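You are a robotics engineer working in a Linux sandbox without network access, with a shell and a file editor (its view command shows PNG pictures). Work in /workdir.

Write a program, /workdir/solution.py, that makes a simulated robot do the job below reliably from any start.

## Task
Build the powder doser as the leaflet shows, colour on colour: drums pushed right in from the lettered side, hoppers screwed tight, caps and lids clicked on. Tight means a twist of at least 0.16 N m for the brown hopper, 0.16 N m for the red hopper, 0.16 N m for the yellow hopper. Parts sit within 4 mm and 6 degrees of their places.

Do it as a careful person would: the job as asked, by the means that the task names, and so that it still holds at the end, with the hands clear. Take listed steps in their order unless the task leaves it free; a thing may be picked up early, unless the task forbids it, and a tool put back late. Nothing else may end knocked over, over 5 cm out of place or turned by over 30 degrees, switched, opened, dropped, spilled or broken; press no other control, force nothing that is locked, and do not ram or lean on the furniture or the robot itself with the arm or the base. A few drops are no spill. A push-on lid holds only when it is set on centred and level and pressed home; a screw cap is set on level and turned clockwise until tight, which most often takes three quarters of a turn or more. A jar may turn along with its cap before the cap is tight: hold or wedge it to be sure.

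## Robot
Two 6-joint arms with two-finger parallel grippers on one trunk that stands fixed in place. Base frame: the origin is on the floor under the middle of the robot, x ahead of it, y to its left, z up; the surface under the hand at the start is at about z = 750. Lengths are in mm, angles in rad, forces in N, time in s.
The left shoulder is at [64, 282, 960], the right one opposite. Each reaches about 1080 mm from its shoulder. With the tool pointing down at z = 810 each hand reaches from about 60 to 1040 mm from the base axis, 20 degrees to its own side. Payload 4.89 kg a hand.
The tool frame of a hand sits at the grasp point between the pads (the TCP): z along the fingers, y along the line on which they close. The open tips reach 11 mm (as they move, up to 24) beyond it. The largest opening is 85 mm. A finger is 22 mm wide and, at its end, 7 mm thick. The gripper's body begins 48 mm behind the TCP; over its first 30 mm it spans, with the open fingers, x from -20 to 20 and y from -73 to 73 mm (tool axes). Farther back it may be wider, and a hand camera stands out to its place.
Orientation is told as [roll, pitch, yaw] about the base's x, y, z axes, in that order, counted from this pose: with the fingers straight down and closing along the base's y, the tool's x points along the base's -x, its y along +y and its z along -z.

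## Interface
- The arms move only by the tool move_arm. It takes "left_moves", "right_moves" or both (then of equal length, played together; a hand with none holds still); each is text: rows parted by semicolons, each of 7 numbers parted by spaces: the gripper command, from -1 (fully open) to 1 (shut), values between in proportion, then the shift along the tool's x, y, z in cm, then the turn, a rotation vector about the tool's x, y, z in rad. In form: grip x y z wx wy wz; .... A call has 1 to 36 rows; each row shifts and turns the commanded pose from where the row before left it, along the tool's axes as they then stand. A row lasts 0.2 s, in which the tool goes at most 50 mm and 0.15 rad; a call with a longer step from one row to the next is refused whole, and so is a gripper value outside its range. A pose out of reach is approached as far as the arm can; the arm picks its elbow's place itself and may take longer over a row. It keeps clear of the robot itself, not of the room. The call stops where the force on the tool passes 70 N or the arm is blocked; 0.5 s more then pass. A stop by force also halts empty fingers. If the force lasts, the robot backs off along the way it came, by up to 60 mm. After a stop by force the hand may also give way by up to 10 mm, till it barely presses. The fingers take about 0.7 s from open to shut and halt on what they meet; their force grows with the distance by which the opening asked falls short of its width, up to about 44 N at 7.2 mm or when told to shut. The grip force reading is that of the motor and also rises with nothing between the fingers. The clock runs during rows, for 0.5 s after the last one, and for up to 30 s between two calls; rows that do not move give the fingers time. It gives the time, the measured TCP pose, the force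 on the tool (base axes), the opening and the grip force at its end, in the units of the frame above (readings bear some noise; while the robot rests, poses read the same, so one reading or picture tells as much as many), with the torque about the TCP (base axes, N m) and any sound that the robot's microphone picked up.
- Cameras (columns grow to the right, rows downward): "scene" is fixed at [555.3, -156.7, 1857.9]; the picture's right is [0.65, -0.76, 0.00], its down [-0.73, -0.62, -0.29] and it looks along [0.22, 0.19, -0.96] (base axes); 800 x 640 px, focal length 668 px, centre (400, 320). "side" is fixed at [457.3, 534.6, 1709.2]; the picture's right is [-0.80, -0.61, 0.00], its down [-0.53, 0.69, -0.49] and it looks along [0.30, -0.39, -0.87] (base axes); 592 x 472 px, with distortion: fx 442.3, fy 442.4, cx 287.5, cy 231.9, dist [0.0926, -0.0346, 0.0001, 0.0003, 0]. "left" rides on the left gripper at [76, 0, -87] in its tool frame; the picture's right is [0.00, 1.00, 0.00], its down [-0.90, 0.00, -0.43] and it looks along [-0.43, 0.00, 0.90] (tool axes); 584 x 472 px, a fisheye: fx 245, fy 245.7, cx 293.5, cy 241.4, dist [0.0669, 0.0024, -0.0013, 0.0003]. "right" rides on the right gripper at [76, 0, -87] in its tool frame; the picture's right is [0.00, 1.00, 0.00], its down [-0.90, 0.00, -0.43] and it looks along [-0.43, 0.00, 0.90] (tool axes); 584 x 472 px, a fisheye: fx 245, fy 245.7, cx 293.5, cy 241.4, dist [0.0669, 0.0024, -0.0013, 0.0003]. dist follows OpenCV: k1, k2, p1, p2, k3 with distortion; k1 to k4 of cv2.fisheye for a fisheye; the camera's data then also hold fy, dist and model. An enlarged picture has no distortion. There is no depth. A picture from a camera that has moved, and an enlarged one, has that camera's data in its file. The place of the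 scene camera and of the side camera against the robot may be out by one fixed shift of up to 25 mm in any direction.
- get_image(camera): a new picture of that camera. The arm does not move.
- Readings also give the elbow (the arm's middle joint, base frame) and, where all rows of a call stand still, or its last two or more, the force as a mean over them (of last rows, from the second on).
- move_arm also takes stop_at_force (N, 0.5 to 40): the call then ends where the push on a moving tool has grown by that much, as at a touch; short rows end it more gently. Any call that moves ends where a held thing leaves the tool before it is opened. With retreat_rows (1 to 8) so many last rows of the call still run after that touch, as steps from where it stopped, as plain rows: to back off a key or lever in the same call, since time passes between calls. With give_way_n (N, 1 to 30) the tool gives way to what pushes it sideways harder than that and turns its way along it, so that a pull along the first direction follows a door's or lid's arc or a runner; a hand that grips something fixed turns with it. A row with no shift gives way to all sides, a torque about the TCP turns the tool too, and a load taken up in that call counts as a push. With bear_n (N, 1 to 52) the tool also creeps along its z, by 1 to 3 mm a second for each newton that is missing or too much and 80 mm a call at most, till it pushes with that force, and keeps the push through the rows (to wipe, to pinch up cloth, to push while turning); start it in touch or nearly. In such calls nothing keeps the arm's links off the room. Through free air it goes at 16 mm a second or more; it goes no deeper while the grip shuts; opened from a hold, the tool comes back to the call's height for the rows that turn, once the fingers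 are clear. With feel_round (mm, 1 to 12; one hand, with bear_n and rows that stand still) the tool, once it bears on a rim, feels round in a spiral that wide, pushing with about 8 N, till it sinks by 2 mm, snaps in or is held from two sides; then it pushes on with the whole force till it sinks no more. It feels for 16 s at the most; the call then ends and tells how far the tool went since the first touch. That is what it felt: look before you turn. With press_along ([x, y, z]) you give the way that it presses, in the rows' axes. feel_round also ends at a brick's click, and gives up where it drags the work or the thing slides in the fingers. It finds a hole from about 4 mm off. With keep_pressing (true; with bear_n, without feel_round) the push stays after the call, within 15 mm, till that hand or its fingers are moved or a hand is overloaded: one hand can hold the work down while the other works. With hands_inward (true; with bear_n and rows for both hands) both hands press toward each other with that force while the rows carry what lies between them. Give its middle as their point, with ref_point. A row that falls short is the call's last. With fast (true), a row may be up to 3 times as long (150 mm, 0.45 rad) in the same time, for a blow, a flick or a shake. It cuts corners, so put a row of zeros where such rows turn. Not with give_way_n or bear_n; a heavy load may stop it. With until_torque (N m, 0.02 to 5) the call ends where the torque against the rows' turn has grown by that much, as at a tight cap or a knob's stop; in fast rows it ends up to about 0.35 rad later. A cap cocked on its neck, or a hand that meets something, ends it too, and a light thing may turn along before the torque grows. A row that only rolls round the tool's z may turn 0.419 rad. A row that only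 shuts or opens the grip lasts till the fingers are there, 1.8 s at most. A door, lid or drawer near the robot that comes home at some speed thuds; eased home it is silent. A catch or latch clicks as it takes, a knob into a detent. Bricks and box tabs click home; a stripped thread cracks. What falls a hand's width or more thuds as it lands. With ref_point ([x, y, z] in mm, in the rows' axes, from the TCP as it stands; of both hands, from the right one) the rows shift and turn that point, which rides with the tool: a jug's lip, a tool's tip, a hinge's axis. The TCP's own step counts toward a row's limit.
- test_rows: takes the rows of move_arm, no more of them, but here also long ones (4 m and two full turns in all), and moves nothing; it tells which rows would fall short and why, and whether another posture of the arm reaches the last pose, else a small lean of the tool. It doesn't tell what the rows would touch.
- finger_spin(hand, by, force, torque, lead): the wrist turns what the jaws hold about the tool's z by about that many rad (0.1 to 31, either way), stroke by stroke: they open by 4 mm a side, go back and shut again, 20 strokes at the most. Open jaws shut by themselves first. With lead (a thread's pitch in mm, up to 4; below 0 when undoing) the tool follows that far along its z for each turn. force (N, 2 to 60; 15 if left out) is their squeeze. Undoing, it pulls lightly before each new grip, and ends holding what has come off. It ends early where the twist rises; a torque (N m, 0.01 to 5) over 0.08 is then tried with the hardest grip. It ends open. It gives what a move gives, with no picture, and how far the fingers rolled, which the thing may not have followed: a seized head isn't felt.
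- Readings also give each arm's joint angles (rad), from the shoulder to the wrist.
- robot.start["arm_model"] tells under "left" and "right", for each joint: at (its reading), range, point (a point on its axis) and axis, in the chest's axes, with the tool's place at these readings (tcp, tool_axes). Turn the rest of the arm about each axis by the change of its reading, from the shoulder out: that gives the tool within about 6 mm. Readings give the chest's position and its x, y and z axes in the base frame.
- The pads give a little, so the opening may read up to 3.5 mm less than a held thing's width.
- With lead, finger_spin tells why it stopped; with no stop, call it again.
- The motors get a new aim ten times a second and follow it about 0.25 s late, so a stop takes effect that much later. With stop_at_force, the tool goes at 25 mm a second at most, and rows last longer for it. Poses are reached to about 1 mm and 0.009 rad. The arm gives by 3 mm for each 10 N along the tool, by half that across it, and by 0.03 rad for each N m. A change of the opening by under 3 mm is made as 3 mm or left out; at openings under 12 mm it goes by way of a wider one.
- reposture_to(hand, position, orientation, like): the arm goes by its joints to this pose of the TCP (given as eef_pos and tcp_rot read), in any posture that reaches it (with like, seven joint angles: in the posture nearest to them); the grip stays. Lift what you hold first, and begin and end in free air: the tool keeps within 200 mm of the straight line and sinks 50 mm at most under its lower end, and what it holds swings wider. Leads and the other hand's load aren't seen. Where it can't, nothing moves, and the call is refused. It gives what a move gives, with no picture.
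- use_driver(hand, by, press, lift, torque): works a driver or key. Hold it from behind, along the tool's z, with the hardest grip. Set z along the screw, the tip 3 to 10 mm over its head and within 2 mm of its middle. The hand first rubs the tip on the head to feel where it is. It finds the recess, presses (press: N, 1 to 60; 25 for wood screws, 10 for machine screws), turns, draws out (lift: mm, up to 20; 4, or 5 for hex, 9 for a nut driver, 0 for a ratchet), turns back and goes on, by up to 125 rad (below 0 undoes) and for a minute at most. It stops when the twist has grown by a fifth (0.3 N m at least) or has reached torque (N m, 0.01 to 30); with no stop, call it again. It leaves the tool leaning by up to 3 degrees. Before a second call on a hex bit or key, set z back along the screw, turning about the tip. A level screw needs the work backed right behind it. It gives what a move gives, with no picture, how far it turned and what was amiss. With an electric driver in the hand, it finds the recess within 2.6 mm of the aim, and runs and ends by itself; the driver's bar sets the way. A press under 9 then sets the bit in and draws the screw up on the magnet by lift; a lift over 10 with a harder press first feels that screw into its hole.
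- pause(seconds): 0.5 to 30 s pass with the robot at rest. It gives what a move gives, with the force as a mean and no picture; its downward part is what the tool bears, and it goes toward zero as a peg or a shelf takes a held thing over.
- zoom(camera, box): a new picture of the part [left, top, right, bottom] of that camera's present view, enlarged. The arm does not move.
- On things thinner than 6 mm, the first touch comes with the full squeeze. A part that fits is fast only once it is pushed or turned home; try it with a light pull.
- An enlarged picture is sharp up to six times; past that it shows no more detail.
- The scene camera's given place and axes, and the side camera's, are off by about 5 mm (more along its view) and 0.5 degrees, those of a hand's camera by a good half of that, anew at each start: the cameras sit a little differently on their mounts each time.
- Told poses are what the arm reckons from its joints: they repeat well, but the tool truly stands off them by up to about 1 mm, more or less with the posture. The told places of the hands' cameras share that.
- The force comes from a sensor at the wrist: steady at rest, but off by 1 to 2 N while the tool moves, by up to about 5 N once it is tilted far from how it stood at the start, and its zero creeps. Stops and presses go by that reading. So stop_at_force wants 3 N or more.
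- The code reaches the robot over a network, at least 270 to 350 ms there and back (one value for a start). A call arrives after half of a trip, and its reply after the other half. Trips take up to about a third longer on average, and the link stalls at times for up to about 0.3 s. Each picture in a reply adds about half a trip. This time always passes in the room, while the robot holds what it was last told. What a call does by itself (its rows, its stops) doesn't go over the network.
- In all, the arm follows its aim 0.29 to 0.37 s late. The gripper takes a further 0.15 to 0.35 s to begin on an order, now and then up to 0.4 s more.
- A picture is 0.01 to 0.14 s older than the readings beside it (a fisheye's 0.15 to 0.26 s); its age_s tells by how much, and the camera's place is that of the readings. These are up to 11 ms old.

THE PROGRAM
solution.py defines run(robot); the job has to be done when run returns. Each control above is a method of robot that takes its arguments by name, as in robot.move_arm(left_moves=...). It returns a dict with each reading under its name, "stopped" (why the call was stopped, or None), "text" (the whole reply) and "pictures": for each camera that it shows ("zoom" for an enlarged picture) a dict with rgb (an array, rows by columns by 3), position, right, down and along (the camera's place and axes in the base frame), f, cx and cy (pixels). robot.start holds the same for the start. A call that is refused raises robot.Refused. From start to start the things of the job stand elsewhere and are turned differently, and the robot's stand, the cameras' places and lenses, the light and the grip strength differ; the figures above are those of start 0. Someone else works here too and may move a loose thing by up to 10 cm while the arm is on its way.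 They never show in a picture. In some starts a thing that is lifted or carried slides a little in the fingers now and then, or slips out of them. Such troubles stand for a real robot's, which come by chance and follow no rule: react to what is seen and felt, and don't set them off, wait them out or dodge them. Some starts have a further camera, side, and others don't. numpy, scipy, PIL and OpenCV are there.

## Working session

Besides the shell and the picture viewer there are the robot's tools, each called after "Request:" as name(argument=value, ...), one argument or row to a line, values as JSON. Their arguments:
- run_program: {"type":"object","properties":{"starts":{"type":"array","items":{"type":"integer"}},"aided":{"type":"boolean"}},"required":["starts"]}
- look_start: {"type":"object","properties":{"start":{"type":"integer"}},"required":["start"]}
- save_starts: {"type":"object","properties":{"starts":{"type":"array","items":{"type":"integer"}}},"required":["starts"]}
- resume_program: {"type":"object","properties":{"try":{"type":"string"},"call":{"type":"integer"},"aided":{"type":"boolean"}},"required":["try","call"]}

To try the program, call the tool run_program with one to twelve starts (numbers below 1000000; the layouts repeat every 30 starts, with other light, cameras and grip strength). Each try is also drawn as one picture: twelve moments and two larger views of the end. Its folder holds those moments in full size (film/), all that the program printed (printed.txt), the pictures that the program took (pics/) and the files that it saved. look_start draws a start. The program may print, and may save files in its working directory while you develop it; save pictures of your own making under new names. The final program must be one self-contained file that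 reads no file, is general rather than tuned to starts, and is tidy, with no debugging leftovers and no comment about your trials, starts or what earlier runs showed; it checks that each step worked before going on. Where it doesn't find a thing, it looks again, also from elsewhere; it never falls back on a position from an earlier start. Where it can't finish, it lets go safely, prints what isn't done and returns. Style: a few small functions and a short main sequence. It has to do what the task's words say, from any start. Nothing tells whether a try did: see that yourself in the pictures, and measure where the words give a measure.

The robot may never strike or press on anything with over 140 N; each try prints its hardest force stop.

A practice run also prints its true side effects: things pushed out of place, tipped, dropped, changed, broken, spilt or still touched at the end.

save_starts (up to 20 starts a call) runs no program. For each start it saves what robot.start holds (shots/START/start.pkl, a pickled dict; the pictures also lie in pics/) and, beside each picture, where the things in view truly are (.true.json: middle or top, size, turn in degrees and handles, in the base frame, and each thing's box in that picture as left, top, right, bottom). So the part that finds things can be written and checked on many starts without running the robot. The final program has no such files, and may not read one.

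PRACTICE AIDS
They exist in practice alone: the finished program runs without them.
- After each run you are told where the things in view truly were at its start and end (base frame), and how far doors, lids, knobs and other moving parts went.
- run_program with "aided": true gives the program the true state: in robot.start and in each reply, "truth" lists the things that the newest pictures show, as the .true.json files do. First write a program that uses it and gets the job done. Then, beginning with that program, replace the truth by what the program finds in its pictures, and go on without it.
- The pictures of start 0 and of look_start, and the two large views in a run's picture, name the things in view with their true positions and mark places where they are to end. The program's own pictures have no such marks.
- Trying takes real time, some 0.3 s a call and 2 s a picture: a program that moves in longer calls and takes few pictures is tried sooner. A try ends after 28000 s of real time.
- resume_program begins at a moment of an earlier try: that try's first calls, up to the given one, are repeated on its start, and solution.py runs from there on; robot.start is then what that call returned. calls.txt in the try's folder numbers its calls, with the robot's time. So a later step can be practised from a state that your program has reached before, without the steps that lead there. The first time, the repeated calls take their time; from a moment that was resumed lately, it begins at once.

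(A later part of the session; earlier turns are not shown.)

```bash
cd /workdir; cat dev/src/45_stereo.py dev/src/50_map.py
```

```text
def grain(view):
    """A small copy of a view that keeps only its local contrast, and the power of that."""
    small = cv2.resize(view.image, None, fx=0.25, fy=0.25, interpolation=cv2.INTER_AREA) / view.white
    logs = np.log(small + 0.15).astype(np.float32)
    detail = logs - cv2.GaussianBlur(logs, (0, 0), 2.0)
    power = cv2.blur(np.sum(detail ** 2, -1), (5, 5)) + 0.0008
    return np.dstack([detail, power]) * cv2.erode(view.free, np.ones((17, 17)), borderValue=1)[2::4, 2::4, None]


def sweep(view, others, grains):
    """Points in a view's pictured edges, at the heights where the other views agree with it."""
    def lens(v, z):
        K = np.array([[v.f, 0, v.centre[0] - 1.5], [0, v.f, v.centre[1] - 1.5], [0, 0, 4]])
        return K @ inv(v.pose)[:3] @ np.array([[1, 0, 0], [0, 1, 0], [0, 0, z], [0, 0, 1]])

    own, heights, scores = grains[view], np.arange(TABLE - 30, TABLE + 280, 5.0), []
    for z in heights:
        seen = [cv2.warpPerspective(grains[v], lens(view, z) @ inv(lens(v, z)), own.shape[1::-1]) for v in others]
        alike = [cv2.blur(cv2.transform(own * s, np.array([[2.0, 2, 2, 0]])), (5, 5)) / (own[..., 3] + s[..., 3] + 1e-4)
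                 for s in seen]
        scores.append(np.sort(alike, 0)[-3:].mean(0))
    scores = np.array(scores)
    level, best = scores.argmax(0), scores.max(0)
    rival = np.where(np.abs(np.arange(len(heights))[:, None, None] - level) > 3, scores, 0).max(0)
    slope = sum(np.sum(np.gradient(own[..., :3], axis=k) ** 2, -1) for k in (0, 1))
    rows, columns = np.nonzero((best > 0.4) & (best > rival + 0.1) & (slope > cv2.blur(slope, (5, 5))))
    rays = np.c_[(np.c_[columns, rows] * 4 + 1.5 - view.centre) / view.f, np.ones(len(rows))] @ view.pose[:3, :3].T
    return view.eye + rays * ((heights[level[rows, columns]] - view.eye[2]) / rays[:, 2])[:, None]


def stereo(views, known):
    """Points on whatever stands on the table, apart from the known points, where several views agree on them."""
    grains = {view: grain(view) for view in views}
    clouds = [sweep(view, sorted(views, key=lambda v: norm(v.eye - view.eye))[1:6], grains) for view in views]
    points = np.vstack(clouds)
    votes = sum(np.isfinite(cKDTree(cloud).query(points, distance_upper_bound=6)[0]) for cloud in clouds if len(cloud))
    flat = [1, 1, 0.4]
    points = points[(votes >= 2) & (cKDTree(known * flat).query(points * flat, distance_upper_bound=9)[0] > 8)]
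    tree = cKDTree(points)
    near, far = (tree.query_ball_point(points, radius, return_length=True) for radius in (8, 25))
    return points[(near >= 6) & (far >= 50)]


# ---------------------------------------------------------------- the table


class Relief:
    """A map of heights, and the risk of being at a place near them."""

    CORNER, CELL, SHAPE = np.array([250.0, -850.0]), 2.0, (550, 850)
    # Room kept sideways, room kept above, and the cost of having less.
    MARGINS = ((2, 1.0, 12.0), (4, 2.5, 1.2), (10, 2.5, 0.4), (20, -25.0, 0.4))

    def __init__(self, heights):
        self.heights, self.wider = heights, {}

    @classmethod
    def cells(cls, points):
        index = np.clip(np.rint((points[..., :2] - cls.CORNER) / cls.CELL), 0, np.subtract(cls.SHAPE, 1)).astype(int)
        return index[..., 0], index[..., 1]

    @classmethod
    def of(cls, points):
        heights = np.zeros(cls.SHAPE, np.float32)
        np.maximum.at(heights, cls.cells(points), points[:, 2])
        return cls(heights)

    def grown(self, radius):
        if radius not in self.wider:
            size = 2 * int(radius / self.CELL) + 1
            shape = cv2.MORPH_ELLIPSE if radius < 12 else cv2.MORPH_RECT
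            self.wider[radius] = cv2.dilate(self.heights, cv2.getStructuringElement(shape, (size, size)))
        return self.wider[radius]

    def depth(self, points, radius):
        """How far the deepest of some points lies below the heights within a radius of it."""
        return (self.grown(radius)[self.cells(points)] - points[..., 2]).max(-1)

    def risk(self, points):
        cells, z = self.cells(points), points[..., 2]
        depths = [((self.grown(radius)[cells] - z).max(-1) + room, cost) for radius, room, cost in self.MARGINS]
        return sum(cost * np.clip(depth / 3, 0, 1) for depth, cost in depths) + np.maximum(depths[0][0], 0)


def blanked(view, parts):
    view = view.behind([])
    view.free = view.free.copy()
    for part in parts:
        if view.sees(part.hull[::9]).any():
            view.blank(part.hull[::3])
    return view


def behind(heights):
    """What may stand unseen behind tall things: they are taken to go on rising."""
    tall = cv2.morphologyEx(np.where(heights > TABLE + 90, heights, 0), cv2.MORPH_OPEN, np.ones((1, 7)))
    for _ in range(60):
        tall[1:] = np.maximum(tall[1:], (tall[:-1] + 2 * Relief.CELL) * (tall[:-1] > 0))
    return np.minimum(tall, TABLE + 280)


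def chart(views, parts):
    """The relief of all but the parts, and where the table top is bare."""
    views = [blanked(view, parts) for view in views]
    bare, board = np.zeros((2, *Relief.SHAPE), np.float32)
    for view in views:
        where = Relief.CORNER, Relief.CELL, Relief.SHAPE, TABLE + 6
        colours = view.level(view.image, *where) / (view.white * view.camera.cast).astype(np.float32)
        free = view.level(cv2.erode(view.free, np.ones((5, 5))), *where)
        bare += free * likeness(colours, "white")
        board += free * likeness(colours, "beech")
    lead = cv2.GaussianBlur(board - bare, (0, 0), 0.7) + 0.03 * cv2.GaussianBlur(board - bare, (0, 0), 8)
    cloud = stereo(views, np.vstack([part.hull for part in parts]))
    things = cv2.morphologyEx(Relief.of(cloud).heights, cv2.MORPH_CLOSE, np.ones((5, 5)))
    things[things < TABLE + 18] = 0
    heights = np.maximum(np.maximum(things, behind(things)), TABLE + 10 * (lead > 0)).astype(np.float32)
    return heights, (lead < -0.3) & (heights == TABLE)
```

```bash
cd /workdir; cat dev/src/55_bench.py
```

```text
# ---------------------------------------------------------------- getting about

CLEAR = 50.0  # how far the hand stands off before and after a touch
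WORST = 25.0


class Bench:
    """The table with the kit on it, and the two arms that work there."""

    def __init__(self, robot):
        self.arms = left, right = Arm(robot, "left"), Arm(robot, "right")
        left.other, right.other = right, left
        self.parts, self.refusal = kit(), robot.Refused
        self.plinth, self.bridge = (part for part in self.parts if part.kind in (PLINTH, BRIDGE))
        self.ground, self.bare = np.full(Relief.SHAPE, TABLE, np.float32), np.zeros(Relief.SHAPE, bool)
        self.shunned = []  # tool poses at which the hand met something
        self.troubles = 0  # mishaps since the hands were last free

    def others(self, *parts):
        return [part for part in self.parts if part.pose is not None and part not in parts]

    def heights(self, *without):
        """The heights of the parts that lie about or are built in."""
        hulls = [part.hull for part in self.others(*without, *(arm.load for arm in self.arms))]
        return Relief.of(np.vstack([np.zeros(3), *hulls]))

    def relief(self, *without):
        return Relief(np.maximum(self.ground, self.heights(*without).heights))

    def arm_near(self, point):
        return self.arms[int(point[1] < 0)]

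    def guests(self, part):
        return [guest for guest in self.parts if guest.host is part and guest.built]

    def put(self, part, T):
        """Notes a part's pose; what is built on it goes along."""
        for guest in self.guests(part):
            self.put(guest, T @ inv(part.pose) @ guest.pose)
        part.pose = T


def links_depth(posture, relief):
    return relief.depth(posture.links - posture.radii[:, None] * Z, 40)


def effort(bench, arm, tools, widths, relief, clear=CLEAR):
    """How unwelcome it is to bring the hand to each of these poses and away again (inf: impossible)."""
    shape, tools = tools.shape[:-2], tools.reshape(-1, 4, 4)
    widths = np.broadcast_to(widths, shape).ravel()
    postures = arm.posture(np.array([tools, tools @ shift(z=-clear), shift(z=0.8 * clear) @ tools]))
    cost = (postures.strain + np.maximum(links_depth(postures, relief), 0) / 5).max(0)
    cost += lean(tools) ** 2 + (np.maximum(-arm.side * tools[:, 1, 3], 0) / 250) ** 2
    for shunned in bench.shunned:
        cost += 2.0 * (norm((tools - shunned)[:, :3] @ [[60, 0], [0, 0], [0, 60], [1, 1]], axis=(1, 2)) < 40)
    cost[(cost > 8) | (lean(tools) > 1.15)] = np.inf
    for width in np.unique(widths):
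        points = np.vstack([hand_points(float(width)), hand_points(float(width))[::3] - 30 * Z])
        open_ = np.flatnonzero(np.isfinite(cost) & (widths == width))
        for batch in np.array_split(open_, len(open_) // 150 + 1):
            cost[batch] += relief.risk(apply(tools[batch], points))
    return cost.reshape(shape)


def easiest(cost):
    """The index of the least cost."""
    index = np.unravel_index(np.argmin(cost), cost.shape)
    if cost[index] > WORST:
        raise Mishap("there is no safe way to get at it")
    return index


def route_cost(arm, route, points, relief):
    way = [arm.between(a, b, spaced(0, 1, 30 / max(stride(a, b), 1))) for a, b in zip(route, route[1:])]
    weights = np.concatenate([np.full(len(w), stride(a, b) / len(w)) for w, a, b in zip(way, route, route[1:])])
    way = np.vstack(way)
    posture, swept = arm.posture(way), apply(way, points)
    depths = relief.depth(swept, 20) + 20, 10 * (relief.depth(swept, 4) + 3), 5 * links_depth(posture, relief)
    return weights @ (1 + np.minimum(posture.strain, 1000) + np.maximum(depths, 0).sum(0) / 2)


def travel(bench, arm, goal):
    """Takes the hand and its load to a goal, over and round what stands in the way."""
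    if not arm.other.staying and stride(arm.other.pose, arm.other.rest) > 30 and goal is not arm.rest:
        travel(bench, arm.other, arm.other.rest)
    relief, points = bench.relief(), hand_points(float(round(max(arm.gap, arm.opening))))[::2]
    if arm.load:
        load = apply(inv(arm.grip), arm.load.solid.hull[::7])
        points = np.vstack([points, load, load + 35 * Z] if arm.load.doubted else [points, load])
    routes = [[arm.pose, *(shift(min(near - T[0, 3], 0), 0, max(high - T[2, 3], 0)) @ T for T in (arm.pose, goal)), goal]
              for near, high in product((2000, 860, 740, 600), (0, 900, 950, 1000, 1060, 1130))]
    route = min(routes, key=lambda route: route_cost(arm, route, points, relief))
    corners = [T for T, after in zip(route[1:], route[2:]) if min(stride(T, after), stride(T, arm.pose)) > 1]
    arm.go(*corners, goal, step=20 if any(part.doubted and part.built for part in bench.parts) else 45)


# ---------------------------------------------------------------- finding the parts

AIMS = np.array([aimed(yaw, *tilt) for yaw in around(12)
                 for tilt in [(0, 0), *product((0.3, 0.6, 0.85), (-1.4, -0.7, 0, 0.7, 1.4))]])
SURE, FAIR, POOR = 0.52, 0.42, 0.33  # degrees of trust


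def window(arm, half, up):
    """Two points that span a square window of the hand camera's view."""
    return apply(arm.pose @ arm.camera.mount, 100 * np.array([(half, half - up, 1), (-half, -half - up, 1)]))


def facing(arm, aims, point, distance, ahead):
    """Tool poses that have a point in the camera's sight; `ahead` moves it toward the fingers' line."""
    mount = arm.camera.mount
    return pose(point) @ aims @ pose(-mount[:3, 3] - distance * unit(mount[:3, 2] + ahead * Z))


def overview(bench, offset=0.0):
    """Pictures of the whole table, each arm taking its half."""
    views = []
    for arm in bench.arms:
        arm.opening = WIDEST
        travel(bench, arm, arm.rest)
    for arm in bench.arms:
        columns, own = [(525, 0.25), (375, 0.12), (225, 0), (75, 0)], []
        for x, forward in ((560, 0), (690, 0), (800, 0.15), (900, 0.45)):
            for y, outward in columns:
                tilt = np.array([forward, arm.side * outward])
                travel(bench, arm, shift(x - offset, arm.side * (y - offset), 1050) @ aimed(0, norm(tilt), heading(tilt)))
                own.append(arm.picture(window(arm, 0.58, 0.16), 0))
            columns.reverse()
        arm.camera.balance(own)
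        views += own
    return views


def adjust_camera(bench, arm, views):
    """Calibrates an arm's camera on the plinth."""
    plinth = bench.plinth
    views = [v for v in views if v.camera is arm.camera and v.sees(plinth.hull).mean() > 0.3]
    for yaw in (0, 1.4, 0.7, -0.7, -1.4):
        aims = np.array([aimed(yaw, tilt, -0.4 * arm.side) for tilt in np.arange(0.35 * (abs(yaw) == 0.7), 1, 0.1)])
        tools = facing(arm, aims, plinth.middle + 60 * arm.side * Y, 240, 1)
        tool = tools[np.argmin(np.maximum(arm.posture(tools).strain, 0.6))]
        travel(bench, arm, tool)
        views.append(arm.picture(window(arm, 0.42, 0.2), 0))
    plinth.pose = calibrate(arm.camera, plinth.solid, plinth.pose, views)
    arm.go(shift(z=100) @ arm.pose, arm.rest)


def unexplained(bench, part, T):
    """Whether a sighting of a part lies clear of the other parts."""
    hull, middle = apply(T, part.solid.hull), apply(T, part.solid.middle)
    buried = bench.heights(part).grown(2)[Relief.cells(hull)] > hull[:, 2] - 1
    return buried.mean() < 0.4 and all(norm(other.middle - middle) > 20 for other in bench.others(part))


def survey(bench):
    """Finds all parts, and charts what else stands on the table."""
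    for offset in (0, 40):
        views = overview(bench, offset)
        found = sightings(PLINTH, bench.plinth.paint, views, *AREA, 1)
        if found and found[0][0] > 0.2:
            break
    else:
        raise Mishap("the plinth is not to be seen")
    bench.plinth.pose = found[0][1]
    for arm in bench.arms:
        adjust_camera(bench, arm, views)
    views = [view.behind([]) for view in views]
    for kind in (BRIDGE, POST, CUP, HOUSING, HOPPER, LID, DRUM, CAP):
        for paint in dict.fromkeys(part.paint for part in bench.parts if part.kind is kind):
            alike = sorted((p for p in bench.parts if (p.kind, p.paint) == (kind, paint)), key=lambda p: p.station)
            found = [T for _, T in sightings(kind, paint, views, *AREA, len(alike)) if unexplained(bench, alike[0], T)]
            for part, T in zip(alike, sorted(found[:len(alike)], key=lambda T: T[1, 3])):
                part.pose = T
    bench.ground, bench.bare = chart(views, bench.others())
    return True


def look(bench, arm, point, radius, earlier):
    """A picture of a ball of space, from a side that the earlier ones have not shown."""
    relief, distance = bench.relief(), 170 + 0.9 * radius
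    tools = facing(arm, AIMS, point, distance, 0.3)
    rays = unit((tools @ arm.camera.mount)[:, :3, 3] - point)
    sight = point + rays[:, None] * np.linspace(min(radius, 60), distance, 20)[:, None]
    cost = effort(bench, arm, tools, WIDEST, relief, 10) + 4 * (angle_between(rays, Z) - 0.55) ** 2
    cost += np.clip(relief.depth(sight, 4) / 10, 0, 3) + 0.1 * abs(arm.posture(tools).roll - arm.posture(arm.pose).roll)
    cost += sum(3 * np.exp(-(angle_between(rays, view.eye - point) / 0.6) ** 2) for view in earlier)
    arm.opening = WIDEST
    travel(bench, arm, tools[easiest(cost)])
    return arm.picture(point + radius * Solid.OUTLOOKS)


def screened(bench, part, view):
    """The view, knowing of the other parts that may hide some of this one."""
    sight = np.linspace(part.middle, view.eye, 12)
    return view.behind([(other.solid, other.pose) for other in bench.others(part)
                        if norm(sight - other.middle, axis=1).min() < other.solid.radius + part.solid.radius])


def refit(bench, part, views):
    """Corrects the pose of a part that has stayed where it was; false if the views do not bear that out."""
    guess = levelled(part.pose, part.solid.middle) if part.home else part.pose
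    if part.built and len(support(part.solid, guess, views)) < 70:
        return True
    swayed = [shift(x) @ guess for x in (-3.5, 3.5) if part.built and part.host]
    resting = springs((0.1, 0.1, 10), (300, 300, 1 + part.built * (part.solid.radius / 40) ** 4))
    T, _ = best_fit(part.solid, [guess, *swayed], views, reaches=(4, 2.5, 1.5, 1, 0.7), stiffness=resting)
    part.doubted = trust(part, T, views) < POOR or stride(T, guess) > 12
    if not part.doubted:
        part.pose = T
    return not part.doubted


def glance(bench, arm, part, spot):
    """Takes a last look at a part round one spot of it, from where the hand stands."""
    hull = part.hull[norm(part.hull - spot, axis=1) < 110]
    if not refit(bench, part, [screened(bench, part, arm.picture(hull))]):
        raise Mishap(f"the {part} is not where it was")


def unmistakable(part, T, views):
    """Whether the views tell a pose from those twins of it that matter."""
    rivals = [T @ twin for twin in part.kind.twins if norm(rotvec(twin)) > 0.8]
    merits = [merit(part.solid, part.paint, U, views) for U in [T] + rivals]
    return merits[0] > 1.03 * max(merits[1:], default=0)


def examine(bench, part):
    """Looks closely at the place where a part is thought to be; gives the trust in the best pose there, and that."""
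    arm, views = bench.arm_near(part.middle), []
    while len(views) < 4:
        views.append(look(bench, arm, part.middle, part.solid.radius + part.built * part.kind.proud, views))
        if len(views) < 2:
            continue
        if part.built and part.host:
            refit(bench, part.host, [screened(bench, part.host, view) for view in views])
        seen = [screened(bench, part, view) for view in views]
        T, _ = best_fit(part.solid, [part.pose, *part.berths], seen)
        if part.built and trust(part, T, seen) > SURE and (part.done or part.kind is not HOUSING):
            break
        T = polish(part.kind, part.paint, T, seen)[1]
        if trust(part, T, seen) < POOR or unmistakable(part, T, seen):
            break
    return trust(part, T, seen), T


def search(bench, part):
    """Places where a missing part may be: first round where it was, then all over the table."""
    if part.pose is not None:
        point, views = np.r_[part.middle[:2], PLAN_HEIGHT], []
        for _ in range(4):
            views.append(look(bench, bench.arm_near(point), point, 140 + part.solid.radius / 3, views))
        yield sightings(part.kind, part.paint, views, point[:2] - 145, point[:2] + 145, 2)
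    yield sightings(part.kind, part.paint, overview(bench, 40), *AREA, 3)


def hunt(bench, part, score, best):
    """Looks for a place that suits a part better than the best so far; gives the trust in the winner, and that."""
    before = part.pose
    for places in search(bench, part):
        for guess in [T for rating, T in places if rating > 0.1 and unexplained(bench, part, T)][:2]:
            part.pose = guess
            try:
                rival, T = examine(bench, part)
            finally:
                part.pose = before
            if rival > max(score, FAIR):
                score, best = rival, T
            if score > SURE:
                break
        if score > (SURE if part.doubted else FAIR):
            break
    return score, best


def locate(bench, part):
    """Finds out just where a part is."""
    score, T = (0, None) if part.pose is None else examine(bench, part)
    if score < (FAIR if part.built else SURE):
        score, T = hunt(bench, part, score, T)
    part.doubted = score < POOR
    if part.doubted:
        raise Mishap(f"the {part} is not to be seen")
    if part.host and part.built and not part.at(T).entered:
        if bench.guests(part):
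            part.doubted = True
            raise Mishap(f"the {part} has come loose under other parts")
        part.built = part.done = False
    bench.put(part, T)
    if not part.built:
        under = Relief.of(part.hull).grown(8) > 0
        bench.ground[under] = np.minimum(bench.ground[under], max(part.hull[:, 2].min(), TABLE))
    return True


def relocate(bench, part):
    """Finds a part anew, beginning with the plinth and going up through its hosts."""
    if part.host:
        relocate(bench, part.host)
    locate(bench, part)
```

```bash
cd /workdir; cat dev/src/60_handling.py
```

```text
# ---------------------------------------------------------------- choosing grips

REGRASP = 2.5


def stance_efforts(kind, grips, widths):
    """The effort of holding a part by each grip (columns) while it lies on a bare table in each stance (rows)."""
    tools = kind.stances[:, None, None] @ np.array(kind.spins)[:, None] @ grips
    low = np.zeros(tools.shape[:-2])
    for width in np.unique(widths):
        corners = np.vstack([grid(*box.T) for box in swept_boxes(width)])
        for stance, row in zip(tools, low):
            row[:, widths == width] = (stance[:, widths == width, 2] @ np.c_[corners, np.ones(len(corners))].T).min(-1)
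    return np.where((low > 1) & (lean(tools) < 1), lean(tools) ** 2 + 0.6 * (low < 2.4), np.inf).min(1)


def seat_efforts(bench, arm, part, grips, widths):
    """The effort of seating a part, for each of its seatings (rows) and each grip (columns)."""
    tools = part.goal(part.kind.proud) @ part.kind.seatings[:, None] @ grips
    cost = effort(bench, arm, tools, widths, bench.relief(part))
    if part.kind is DRUM:
        wrists = tools[..., :3, 3] - 200 * tools[..., :3, 2]
        cost += (np.maximum(arm.side * (bench.bridge.middle[1] - wrists[..., 1]) - 20, 0) / 15) ** 2
        cost[1:] += 1.5
    return cost


def pick_efforts(bench, arm, part):
    grips, widths, drawbacks = part.kind.grips
    tools = part.pose @ np.array(part.kind.spins)[:, None] @ grips
    return effort(bench, arm, tools, widths, bench.relief(part)) + drawbacks


def plan(bench, part):
    """The first grip on the cheapest way to a part's seat, and what it costs to go on from each stance."""
    (grips, widths, drawbacks), landings = part.kind.grips, part.kind.landings
    seats = np.array([seat_efforts(bench, arm, part, grips, widths).min(0) for arm in bench.arms])
    stances = stance_efforts(part.kind, grips, widths)
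    detours, tipping = np.inf, landings != np.arange(len(landings))
    for _ in range(3):
        onward = REGRASP + tipping + (stances + drawbacks + np.minimum(seats.min(0), detours)).min(1)[landings]
        detours = (stances + onward[:, None]).min(0)
    picks = np.array([pick_efforts(bench, arm, part) for arm in bench.arms])
    return easiest(picks + np.minimum(seats, detours)[:, None]), onward


# ---------------------------------------------------------------- picking and placing

SLIDES = np.array([*(shift(x) for x in (0, 5, -5, 10, -10)), *(shift(z=z) for z in (-5, 5, 10, 15, 20, 26, 32)),
                   *(shift(z=14) @ turn(Y, a) @ shift(z=-14) for a in (0.15, -0.15, 0.3, -0.3, 0.5, -0.5))])
HOPS = np.array([[(0, 0), (1.5, 0), (-1.5, 0)], [(0, 0), (0, 1.5), (0, -1.5)], [(2, 2), (-2, 0), (1, -2)]])


def reach_for(bench, arm, part, grip, opening, clear=CLEAR):
    """Brings the fingers to a pose in a part's frame, after a last look at the part."""
    arm.opening = min(opening, WIDEST)
    travel(bench, arm, part.pose @ grip @ shift(z=-clear))
    glance(bench, arm, part, (part.pose @ grip)[:3, 3])
    tool = part.pose @ grip
    arm.settle(tool @ shift(z=5 - clear))
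    if arm.feel(tool, 5, step=4):
        bench.shunned.append(tool)
        raise Mishap(f"the fingers met something on their way to the {part}")
    arm.settle(tool)


def clasp(arm, part, width):
    arm.jaws(0)
    if abs(arm.gap - width) > 3:
        raise Mishap(f"the fingers missed the {part} and shut to {arm.gap:.0f} mm")


def weigh_up(arm, view):
    """Measures how the load sits between the fingers; marks it as doubted if the picture leaves that open."""
    part, T, tied = arm.load, arm.load.pose, springs((0.1, 3, 0.1), (30, 1, 30), arm.pose[:3, :3])
    for _ in range(2):
        T, share = best_fit(part.solid, arm.pose @ SLIDES @ inv(arm.pose) @ T, [view], stiffness=tied)
        if share > 0.6:
            break
    clear = share > 0.45 - 0.06 * min(part.misgivings, 2)
    if clear:
        part.pose, arm.grip = T, inv(T) @ arm.pose
    part.doubted = not clear or abs(arm.gap - arm.width) > 3


def vouch(arm, view):
    """Goes on only with a load whose place between the fingers is known."""
    weigh_up(arm, view)
    if arm.load.doubted:
        arm.load.misgivings += 1
        raise Mishap(f"the {arm.load} has shifted in the fingers")


def lift(bench, arm):
    """Raises the load: out of its seat if it sticks there, or else edging away from what may overhang it."""
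    part = arm.load
    if part.engaged:
        move = pose((part.kind.lead + 6 - part.errors()[0]) * part.way_out)
    else:
        relief, hull = bench.relief(), part.hull[::3]
        moves = np.array([shift(z=14), *(shift(20 * np.cos(a), 20 * np.sin(a), 14) for a in around(8))])
        points = np.vstack([hull, apply(arm.pose, hand_points(arm.width))])
        crowding = (relief.grown(20)[Relief.cells(apply(moves, hull))] > hull[:, 2].max()).mean(1)
        risk = relief.risk(apply(moves, points)) + relief.risk(apply((moves + np.eye(4)) / 2, points + 2 * Z))
        strain = np.minimum(arm.posture(shift(z=28) @ moves @ arm.pose).strain, 10)
        move = moves[np.argmin(risk + strain + 10 * crowding + 0.3 * moves[:, :2, 3].any(1))]
    arm.go(move @ arm.pose, step=8)
    arm.go(shift(z=28) @ arm.pose, step=15)


def pick(bench, part, side, spin, index):
    """Takes a part up by one of its grips; gives the arm that holds it."""
    arm, (grips, widths, _) = bench.arms[side], part.kind.grips
    grip, width = part.kind.spins[spin] @ grips[index], float(widths[index])
    reach_for(bench, arm, part, grip, width + SLACK)
    clasp(arm, part, width)
    arm.load, arm.grip, arm.width, part.built = part, grip, width, False
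    lift(bench, arm)
    vouch(arm, arm.picture(part.hull))
    return arm


def let_go(arm):
    """Opens the fingers a little and draws them back."""
    arm.load, arm.staying = None, False
    arm.jaws(max(arm.gap + SLACK * (arm.opening < arm.gap - 1), arm.opening))
    arm.move(arm.pose @ shift(z=-CLEAR), step=20)


def free_spots(bench, part):
    """The best few places on bare table in front of the plinth."""
    free = bench.bare & (bench.heights(part).grown(4) == 0)
    room = cv2.distanceTransform(free.astype(np.uint8), cv2.DIST_L2, 5) * Relief.CELL
    offsets = grid(range(-280, -110, 20), range(-200, 201, 25))
    spots = np.c_[bench.plinth.middle[:2] + offsets, np.full(len(offsets), TABLE)]
    cost = np.maximum(100 - room[Relief.cells(spots)], 0) + 0.1 * norm(spots[:, :2] - (600, 0), axis=1)
    return spots[np.argsort(cost)[:12:3]]


def set_down(bench, arm, stance=None):
    """Sets the load down on a free spot: in a given stance or the easiest, or failing that just as it is held."""
    part, kind, relief = arm.load, arm.load.kind, bench.relief()
    stance = stance_efforts(kind, arm.grip[None], np.array([arm.width])).argmin() if stance is None else stance
    spins = kind.stances[stance] @ kind.spins
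    attitudes = spins[lean(spins @ arm.grip).argmin()], kind.grounded(part.pose)
    places = np.array([pose(spot) @ T @ U for U, spot, T in product(attitudes, free_spots(bench, part), ROUND)])
    cost = effort(bench, arm, places @ arm.grip, arm.width, relief) + np.repeat([0, 10], len(places) // 2)
    cost += np.maximum(relief.depth(apply(places, part.solid.hull[::3]), 10) - 1, 0)
    cost += (norm(rotvec(inv(part.pose) @ places), axis=1) * part.solid.radius / 250) ** 2
    tool = places[easiest(cost)] @ arm.grip
    travel(bench, arm, shift(z=50) @ tool)
    if not (arm.feel(shift(z=10) @ tool, 6, step=4) or arm.feel(shift(z=-12) @ tool, 4)):
        bench.shunned.append(tool)
        raise Mishap(f"nothing bears the {part} there")
    let_go(arm)


def fetch(bench, part):
    """Takes a part up in a grip that suits its seat, setting it down and taking it anew where that is needed."""
    for _ in range(5):
        choice, onward = plan(bench, part)
        arm = pick(bench, part, *choice)
        held = arm.grip[None], np.array([arm.width])
        detours = stance_efforts(part.kind, *held)[:, 0] + onward
        if seat_efforts(bench, arm, part, *held).min() < min(detours.min(), WORST):
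            return arm
        set_down(bench, arm, detours.argmin())
        locate(bench, part)
    raise Mishap(f"no grip on the {part} suits its seat")


def steady(bench, worker, tool):
    """Brings one hand near a pose, and has the other hold the far end of the bridge, below the cap there."""
    travel(bench, worker, tool @ shift(z=-CLEAR))
    arm, inward = worker.other, worker.side * QUARTER
    cap = next(part for part in bench.parts if part.kind is CAP and part.station * arm.side > 0)
    cap.pose = pose(cap.pose[:3, 3], bench.bridge.pose[:3, :3])
    worker.staying = True
    try:
        reach_for(bench, arm, cap, shift(z=-13.5) @ aimed(inward, 0.4, inward) @ shift(z=-tip(56)), 72)
    finally:
        worker.staying = False
    arm.staying = True
    clasp(arm, bench.bridge, 56)


def round_seat(part, points):
    return points[norm(points - part.goal()[:3, 3], axis=1) < 75 + part.solid.radius / 2]


def outlook(bench, arm, tool):
    """A pose near this one from which the camera sees the load's host past the gripper and the load."""
    part, host, relief = arm.load, arm.load.host, bench.relief()
    tools = np.array([pose(offset) @ tool for offset in grid((0, -75, 75, 150), [0], (0, 70))])
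    cost = effort(bench, arm, tools, arm.width, relief, 10) + norm((tools - tool)[:, :3, 3], axis=1) / 250
    cost += relief.risk(apply(tools @ inv(arm.grip), part.solid.hull[::5]))
    for k, T in enumerate(tools):
        view = arm.foresee(T)
        edges = apply(host.pose, host.solid.seen_edges(apply(inv(host.pose), view.eye))[0])
        cost[k] += 0.5 / (view.sees(round_seat(part, edges)).mean() + 0.05)
    return tools[np.argmin(cost)]


def line_up(bench, arm, views):
    """Measures the load and its host in one picture, taken from where the hand stands."""
    part, host = arm.load, arm.load.host
    view = arm.picture(np.vstack([part.hull, round_seat(part, host.hull)]))
    vouch(arm, view)
    views.append(screened(bench, host, view))
    if not refit(bench, host, views):
        raise Mishap(f"the {host} is not where it was")


def join(bench, arm):
    """Sets the load into its seat, trying round the measured place until it goes in, and lets go."""
    part, kind, snaps = arm.load, arm.load.kind, arm.snaps
    spin = kind.seatings[easiest(seat_efforts(bench, arm, part, arm.grip[None], arm.width))[0]]
    across = part.host.pose[:3, [2, 1] if kind is DRUM else [0, 1]]

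    def tool(out, hop=(0, 0)):
        high = 1.5 * (kind is DRUM) * Z  # a drum that comes in high lifts its housing, one that comes in low jams
        return pose(across @ hop + high) @ part.goal(out) @ spin @ arm.grip

    def sunk():
        return part.errors()[0] < kind.proud + min(3.0, (kind.lead - kind.proud) / 2)

    first = outlook(bench, arm, tool(kind.lead + 35))
    if kind is DRUM:
        steady(bench, arm, first)
    for hops in HOPS:
        views = []
        travel(bench, arm, first)
        line_up(bench, arm, views)
        if stride(arm.pose, tool(kind.lead + 25)) > 30:
            travel(bench, arm, tool(kind.lead + 25))
        arm.go(tool(kind.lead + 8), step=20)
        line_up(bench, arm, views)
        for hop in hops:
            arm.settle(tool(kind.lead + 3, hop))
            arm.feel(tool(kind.proud - 3 * (kind is not DRUM), hop), 4 if kind is DRUM else 6, step=1.3)
            if not sunk() and kind is not DRUM:
                arm.wriggle(-part.way_out)
            elif not sunk() and part.errors()[0] < kind.lead - 6:
                arm.feel(tool(kind.proud, hop), 6, step=1.3)
            if sunk() or kind is HOPPER:  # a hopper is judged by sight, as drawing it off may lift its housing
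                part.built, part.fast = True, not kind.proud or (kind in (CAP, LID) and arm.snaps > snaps)
                return let_go(arm)
            arm.go(pose(part.way_out * (kind.lead + 4 - part.errors()[0])) @ arm.pose, step=10)
    raise Mishap(f"the {part} does not go in")
```

```bash
cd /workdir; cat dev/src/65_finish.py dev/src/70_task.py dev/src/90_dev.py
```

```text
# ---------------------------------------------------------------- driving parts home

UPRIGHT_AIMS = np.array([aimed(yaw) for yaw in around(12)])


def press(bench, arm, part):
    """Clicks a cap or a lid on with the shut fingertips."""
    tools = fingertip(UPRIGHT_AIMS, part.middle + (part.solid.high - part.solid.middle + 6) * Z, -Z)
    tool, snaps = tools[easiest(effort(bench, arm, tools, 0, bench.relief(), 18))], arm.snaps
    reach_for(bench, arm, part, inv(part.pose) @ tool, 0, 18)
    start = arm.pose
    if arm.feel(shift(z=-14) @ start, 4):
        for force in (28, 50):
            if arm.snaps == snaps:
                arm.play([np.eye(4)] * 8, bear_n=force)
    arm.move(shift(z=30) @ arm.pose, step=10)
    part.fast = part.fast or arm.snaps > snaps


def screw(bench, arm, part):
    """Screws a hopper tight while the other hand holds the bridge."""
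    tools = pose(apply(part.pose, 58 * Z)) @ UPRIGHT_AIMS @ shift(z=-tip(56))
    tool = tools[easiest(effort(bench, arm, tools, 56, bench.relief(part)))]
    steady(bench, arm, tool)
    reach_for(bench, arm, part, inv(part.pose) @ tool, 67)
    for _ in range(4):
        arm.read(arm.robot.finger_spin(hand=arm.name, by=7, force=30, torque=0.3, lead=3))
        if arm.stopped:
            break
    part.fast, arm.opening = "torque asked" in arm.stopped, arm.gap
    part.sink()
    let_go(arm)


def pinch(bench, arm, part):
    """Slides a drum home by closing the fingers across its knob and the back of its housing."""
    housing, span = part.host, 60.2
    grip = part.seat @ shift(span / 2 - 16, 0, -6) @ aimed(-arm.side * QUARTER) @ shift(z=-tip(span))
    steady(bench, arm, housing.pose @ grip)
    reach_for(bench, arm, housing, shift(x=-max(part.errors()[0] / 2 - 1, 0)) @ grip, WIDEST)
    arm.go(housing.pose @ grip, step=2)
    for opening in (76, 68, 0):
        arm.jaws(opening)
    part.fast = abs(arm.gap - span) < 2
    part.sink(arm.gap - span)
    let_go(arm)


def poke(bench, arm, part):
    """Pushes a drum home with a fingertip, where its hopper is in the way of a pinch."""
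    housing, before = part.host, shift(x=-part.errors()[0] - 8)
    aims = np.array([aimed(yaw, 0.8) for yaw in (0, np.pi)])
    grips = part.seat @ fingertip(aims, -16 * X, X)
    grip = grips[easiest(effort(bench, arm, housing.pose @ before @ grips, 0, bench.relief(part)))]
    steady(bench, arm, housing.pose @ before @ grip)
    reach_for(bench, arm, housing, before @ grip, 0)
    arm.feel(housing.pose @ shift(x=4) @ grip, 4, step=1)
    part.fast = True
    part.sink()
    let_go(arm)


def drive_home(bench, part):
    """Finishes a joint that needs more than setting in."""
    arm = bench.arms[int(part.station < 0)] if part.station else bench.arm_near(part.middle)
    covered = len(bench.guests(part.host)) > 1
    {CAP: press, LID: press, HOPPER: screw, DRUM: poke if covered else pinch}[part.kind](bench, arm, part)


# ---------------------------------------------------------------- making room to work

FARTHEST_PULL = 46


def drag(bench, part, distance):
    """Pulls the plinth or the bridge toward the robot by a fingertip in its middle hole."""
    tilts, play = ([0], 8) if part.kind is PLINTH else ([0.5, 0.65, 0.8], 3)  # leaning, it would ride up a heavy part
    aims = np.array([aimed(yaw, tilt) for yaw in (0, np.pi) for tilt in tilts])
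    grips = fingertip(aims, np.array([-4.5, 0, 9]), -Z)
    above = shift(z=14) @ grips
    side, index = easiest(np.array([effort(bench, arm, part.pose @ above, 0, bench.relief()) for arm in bench.arms]))
    arm = bench.arms[side]
    reach_for(bench, arm, part, above[index], 0)
    if not arm.feel(part.pose @ grips[index], 5):
        start = arm.pose
        arm.move(shift(x=-distance - play) @ start, step=3, stop_at_force=25)
        bench.put(part, shift(x=min(arm.pose[0, 3] - start[0, 3] + play - 2, 0)) @ part.pose)
        arm.move(shift(x=play) @ arm.pose, step=3)
    arm.go(shift(z=20) @ arm.pose, shift(z=20) @ arm.pose @ shift(z=-CLEAR), step=15)


def clear_way(bench, part, distance):
    """Sets aside the loose parts that lie where the plinth or the bridge is to be pulled."""
    path = Relief.of(np.vstack([part.hull, part.hull - (distance + 4) * X])).grown(4)
    for other in bench.others(bench.plinth, bench.bridge):
        if other.kind is not POST and path[Relief.cells(other.hull)].any():
            locate(bench, other)
            choice = easiest(np.array([pick_efforts(bench, arm, other) for arm in bench.arms]))
            set_down(bench, pick(bench, other, *choice))


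def strain_at(bench, part, pull):
    """How hard it would be, after such a pull, to take up the bridge or to work on top of the doser."""
    pulled = shift(x=-pull) @ part.pose
    if part.kind is BRIDGE:
        grips, widths, drawbacks = part.kind.grips
        relief = bench.relief(part)
        return min((effort(bench, arm, pulled @ grips, widths, relief) + drawbacks).min() for arm in bench.arms) / 4
    tools = np.array([pulled @ pose((0, y, 285), DOWN) for y in STATIONS.values()])
    left, right = (arm.posture(tools).strain for arm in bench.arms)
    return max(left[0], min(left[1], right[1]), right[2])


def draw_near(bench, part, nearest):
    """Pulls the plinth or the bridge within reach, but not nearer than `nearest`; true once no pull is needed."""
    pulls = np.arange(max(part.pose[0, 3] - nearest, 0), -4, -4).clip(0)
    strains = np.array([strain_at(bench, part, pull) for pull in pulls]).clip(0.5, 9)
    distance = pulls[np.flatnonzero(strains == strains.min())[-1 if strains.min() < 9 else 0]]
    if distance < 5 or strains[-1] < 0.8:
        return True
    clear_way(bench, part, distance)
    drag(bench, part, distance)
    locate(bench, part)
    return False


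# ---------------------------------------------------------------- the job


def free_hands(bench):
    """Lets go of the bridge and sets down what is held; after a mishap, draws back from whatever was touched."""
    for arm in sorted(bench.arms, key=lambda arm: not arm.staying):
        if arm.load and bench.troubles > 3:
            arm.feel(shift(z=TABLE - arm.pose[2, 3]) @ arm.pose, 5, step=3)
            let_go(arm)
        elif arm.load:
            if arm.load.engaged:
                lift(bench, arm)
            weigh_up(arm, arm.picture(arm.load.hull))
            set_down(bench, arm)
        elif arm.staying or (bench.troubles and stride(arm.pose, arm.rest) > 30):
            let_go(arm)
    bench.troubles = 0


def attempt(bench, step, *arguments):
    """Frees the hands and does a step; true if the step leaves nothing to do."""
    try:
        free_hands(bench)
        return step(bench, *arguments)
    except (Mishap, bench.refusal, ValueError) as mishap:
        print(f"Mishap: {mishap}")
        bench.troubles += 1
        return False


def persist(tries, bench, step, *arguments):
    return any(attempt(bench, step, *arguments) for _ in range(tries))


def prepare(bench):
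    """Surveys the table and brings the plinth and the bridge within reach."""
    if not persist(2, bench, survey):
        return False
    persist(4, bench, draw_near, bench.plinth, bench.plinth.pose[0, 3] - FARTHEST_PULL)
    if persist(2, bench, locate, bench.bridge):
        persist(4, bench, draw_near, bench.bridge, bench.plinth.pose[0, 3] + 100)
    return True


def advance(bench, part):
    """Looks at a part and takes it one step nearer its seat; true once it is seen to be home."""
    for other in bench.parts:
        if other.built and other.doubted and (other is part.host or other.kind is CAP):
            relocate(bench, other)
    if not part.host.built:
        return False
    locate(bench, part)
    if part.home:
        return True
    if part.built and part.kind.proud:
        drive_home(bench, part)
    else:
        join(bench, fetch(bench, part))
    return False


def reopen(bench, *kinds):
    """Has all parts of these kinds checked once more."""
    for part in bench.parts:
        part.done = part.done and part.kind not in kinds


def assemble(bench):
    """Works at the first part that is not done, till none is left or one cannot be set in."""
    while todo := [part for part in bench.parts if not part.done and (part.tries or not part.built)]:
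        part = todo[0]
        if not part.tries:
            return
        part.done = attempt(bench, advance, part)
        part.tries -= not part.done
        if bench.troubles and not bench.bridge.built:  # they may have been knocked, and the bridge will cover them
            reopen(bench, CUP, POST)
        if bench.parts[-1].fast and not part.done:  # drums creep out as the doser is shaken
            reopen(bench, DRUM)


def withdraw(bench):
    for arm in bench.arms:
        arm.opening = WIDEST
        travel(bench, arm, arm.rest)
    return True


def run(robot):
    bench = Bench(robot)
    if prepare(bench):
        assemble(bench)
    persist(6, bench, withdraw)
    undone = [str(part) for part in bench.parts if not part.finished]
    print("Not done: " + ", ".join(undone) if undone else "The doser is built.")
import sys, time, pickle, traceback
np.set_printoptions(suppress=True, linewidth=200, precision=2)
cv2.setNumThreads(1)
_F = open("log.txt", "w", buffering=1); _P = open("fits.pkl", "wb"); _S = dict(t=0, pic=0, calls=0, truth=[], t0=time.time())
def LOG(*a): _F.write("%6.0f c%d p%d " % (_S["t"], _S["calls"], _S["pic"]) + " ".join(map(str, a)) + "\n")
def _show(T): return "%s %s" % (T[:3, 3].round(1), np.degrees(Rotation.from_matrix(T[:3, :3]).as_euler("xyz")).round(1))
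def _err(part, T=None):
    m = apply(part.pose if T is None else T, part.solid.middle)
    c = [m - t["centre"] for t in _S["truth"] if part.kind.name in t["name"] and (part.paint not in STATIONS or part.paint in t["name"])]
    return "true-err %s" % min(c, key=norm).round(1) if c else ""
def _dump(tag, part, T, views):
    pickle.dump((tag, part.kind.name, part.paint, T, [(v.index, v.camera.fix, v.camera.cast, v.camera.told, v.gap, [([k.name for k in (PLINTH, BRIDGE, POST, CUP, CAP, HOUSING, DRUM, HOPPER, LID) if k.solid is s][0], U) for s, U in v.screens]) for v in views]), _P); _P.flush()
class _Spy:
    def __init__(s, robot): s.r, s.start, s.Refused = robot, robot.start, robot.Refused
    def __getattr__(s, name):
        def call(**k):
            rep = getattr(s.r, name)(**k); _S["calls"] += 1; _S["t"] = rep.get("time_s", _S["t"])
            if name == "zoom": _S["pic"] += 1; _S["truth"] = rep.get("truth", [])
            else:
                odd = [l for l in rep["text"].split("\n") if not l.startswith(("left_", "right_", "time_s", "chest", "stopped", "truth")) and l.strip() and "joints allow" not in l and "stops so far" not in l and "commanded pose now lies" not in l]
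                if (rep["stopped"] and "as was asked" not in rep["stopped"]) or odd: LOG("    ", name, {a: b for a, b in k.items() if "moves" not in a}, rep["stopped"], " | ".join(odd)[:330])
            return rep
        return call
def _wrap(name, after=None, before=None, owner=None):
    f = getattr(owner, name) if owner else globals()[name]
    def g(*a, **k):
        if before: before(*a, **k)
        r = f(*a, **k)
        if after: after(r, *a, **k)
        return r
    g.__name__ = name
    setattr(owner, name, g) if owner else globals().__setitem__(name, g)
def _tag(v, arm, *a): v.index, v.gap = _S["pic"] - 1, arm.gap
_wrap("picture", _tag, owner=Arm)
_wrap("trust", lambda r, p, T, v: _S.update(rate=r, views=v, T=T))
_wrap("best_fit", lambda r, *a, **k: _S.update(best=r))
_wrap("lift", lambda r, b, a: LOG("  lifted", (a.pose - _S["from"])[:3, 3].round(0)), lambda b, a: _S.update({"from": a.pose}))
_wrap("easiest", None, lambda c: (sys._getframe(2).f_code.co_name != "look" or c.min() > 4) and LOG("  cost", sys._getframe(2).f_code.co_name, "%.1f" % c.min()))
_wrap("examine", lambda r, b, p: (LOG("  examine", p, "r%.2f" % r[0], "n%d" % len(_S["views"]), _show(r[1]), "moved %.1f" % stride(r[1], p.pose), _err(p, r[1])), _dump("examine", p, r[1], _S["views"])))
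_wrap("locate", lambda r, b, p: p.built and p.host and LOG("  seat", p, "out/aside/angle", np.array(p.errors()) * [1, 1, 57.3], "fast", p.fast))
_wrap("refit", lambda r, b, p, v: (LOG("  refit", p, r, "r%.2f n%d" % (_S["rate"], len(support(p.solid, p.pose, v))), "moved", (_S["T"] - _S["old"])[:3, 3].round(1), "%.1f" % np.degrees(norm(rotvec(inv(_S["old"]) @ _S["T"]))), _err(p, _S["T"])), _dump("refit", p, _S["T"], v)), lambda b, p, v: _S.update(old=p.pose, T=p.pose, rate=-1))
_wrap("weigh_up", lambda r, a, v: (LOG("  in hand", a.load, "r%.2f" % _S["best"][1], "DOUBT" * a.load.doubted, "slid", (apply(inv(a.grip), a.load.solid.middle) - apply(inv(_S["old"]), a.load.solid.middle)).round(1), np.degrees(rotvec(inv(a.grip) @ _S["old"])).round(1), _err(a.load)), _dump("hand", a.load, _S["best"][0], [v])), lambda a, v: _S.update(old=a.grip))
_wrap("clasp", lambda r, a, p, w: LOG("  clasp", a.name, p, "gap %.1f/%.1f" % (a.gap, w), "lean %.2f" % lean(a.pose), a.pose[:3, 3].round(1), "F", a.force))
_wrap("feel", lambda r, a, goal, *x, **k: (r or sys._getframe(2).f_code.co_name != "reach_for") and LOG("  feel", sys._getframe(2).f_code.co_name, r, "short", (a.pose - goal)[:3, 3].round(1), "F", a.force, "lean %.2f" % lean(a.pose), np.array(a.load.errors()) * [1, 1, 57.3] if a.load and sys._getframe(2).f_code.co_name == "join" else ""), owner=Arm)
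_wrap("settle", lambda r, a, goal: stride(a.pose, goal) > 1.5 and LOG("  unsettled", sys._getframe(2).f_code.co_name, _show(inv(goal) @ a.pose)), owner=Arm)
_wrap("wriggle", lambda r, a, w: LOG("  wriggle", np.array(a.load.errors()) * [1, 1, 57.3]), owner=Arm)
for _n in ("press", "screw", "pinch", "poke"):
    _wrap(_n, lambda r, b, a, p, n=_n: LOG("  did", n, a.name, p, p.fast, np.array(p.errors()).round(2)))
_wrap("outlook", lambda r, b, a, T: LOG("  outlook", (r - T)[:3, 3], "lean %.2f" % lean(T)))
_wrap("drag", None, lambda b, p, d: LOG("DRAG", p, d))
_wrap("set_down", None, lambda b, a, s=None: LOG("  set down", a.load, s))
_wrap("sightings", lambda r, k, p, *a: LOG("  sight", k.name, p, " ".join("%.2f@%s" % (x, apply(T, k.solid.middle).round().astype(int)) for x, T in r)))
def _surveyed(r, b):
    LOG("fix", *[_show(a.camera.fix) for a in b.arms]); np.savez_compressed("chart.npz", ground=b.ground, bare=b.bare)
    pickle.dump([(p.kind.name, p.paint, p.pose) for p in b.parts], open("parts.pkl", "wb"))
_wrap("survey", _surveyed)
_attempt = attempt
class _TimeUp(Exception): pass
def attempt(bench, step, *a):
    LOG("STEP", step.__name__, *a[:1], getattr(a[0], "station", "") if a else "", "wall %.0f cpu %.0f" % (time.time() - _S["t0"], time.process_time()))
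    if _S["t"] > 3700 and step is not withdraw: LOG("TIME UP"); return False
    def guarded(*x):
        try: return step(*x)
        except (Mishap, bench.refusal) as e: LOG("MISHAP", e); raise
        except Exception: LOG("BUG", traceback.format_exc()); raise Mishap("bug")
    return _attempt(bench, guarded, *a)
_free_hands = free_hands
def free_hands(bench):
    try: return _free_hands(bench)
    except (Mishap, bench.refusal) as e: LOG("MISHAP freeing", e); raise
    except Exception: LOG("BUG", traceback.format_exc()); raise Mishap("bug")
_run = run
def run(robot):
    _run(_Spy(robot)); import resource; LOG("END wall %.0f cpu %.0f mem %d" % (time.time() - _S["t0"], time.process_time(), resource.getrusage(0).ru_maxrss / 1000))
```

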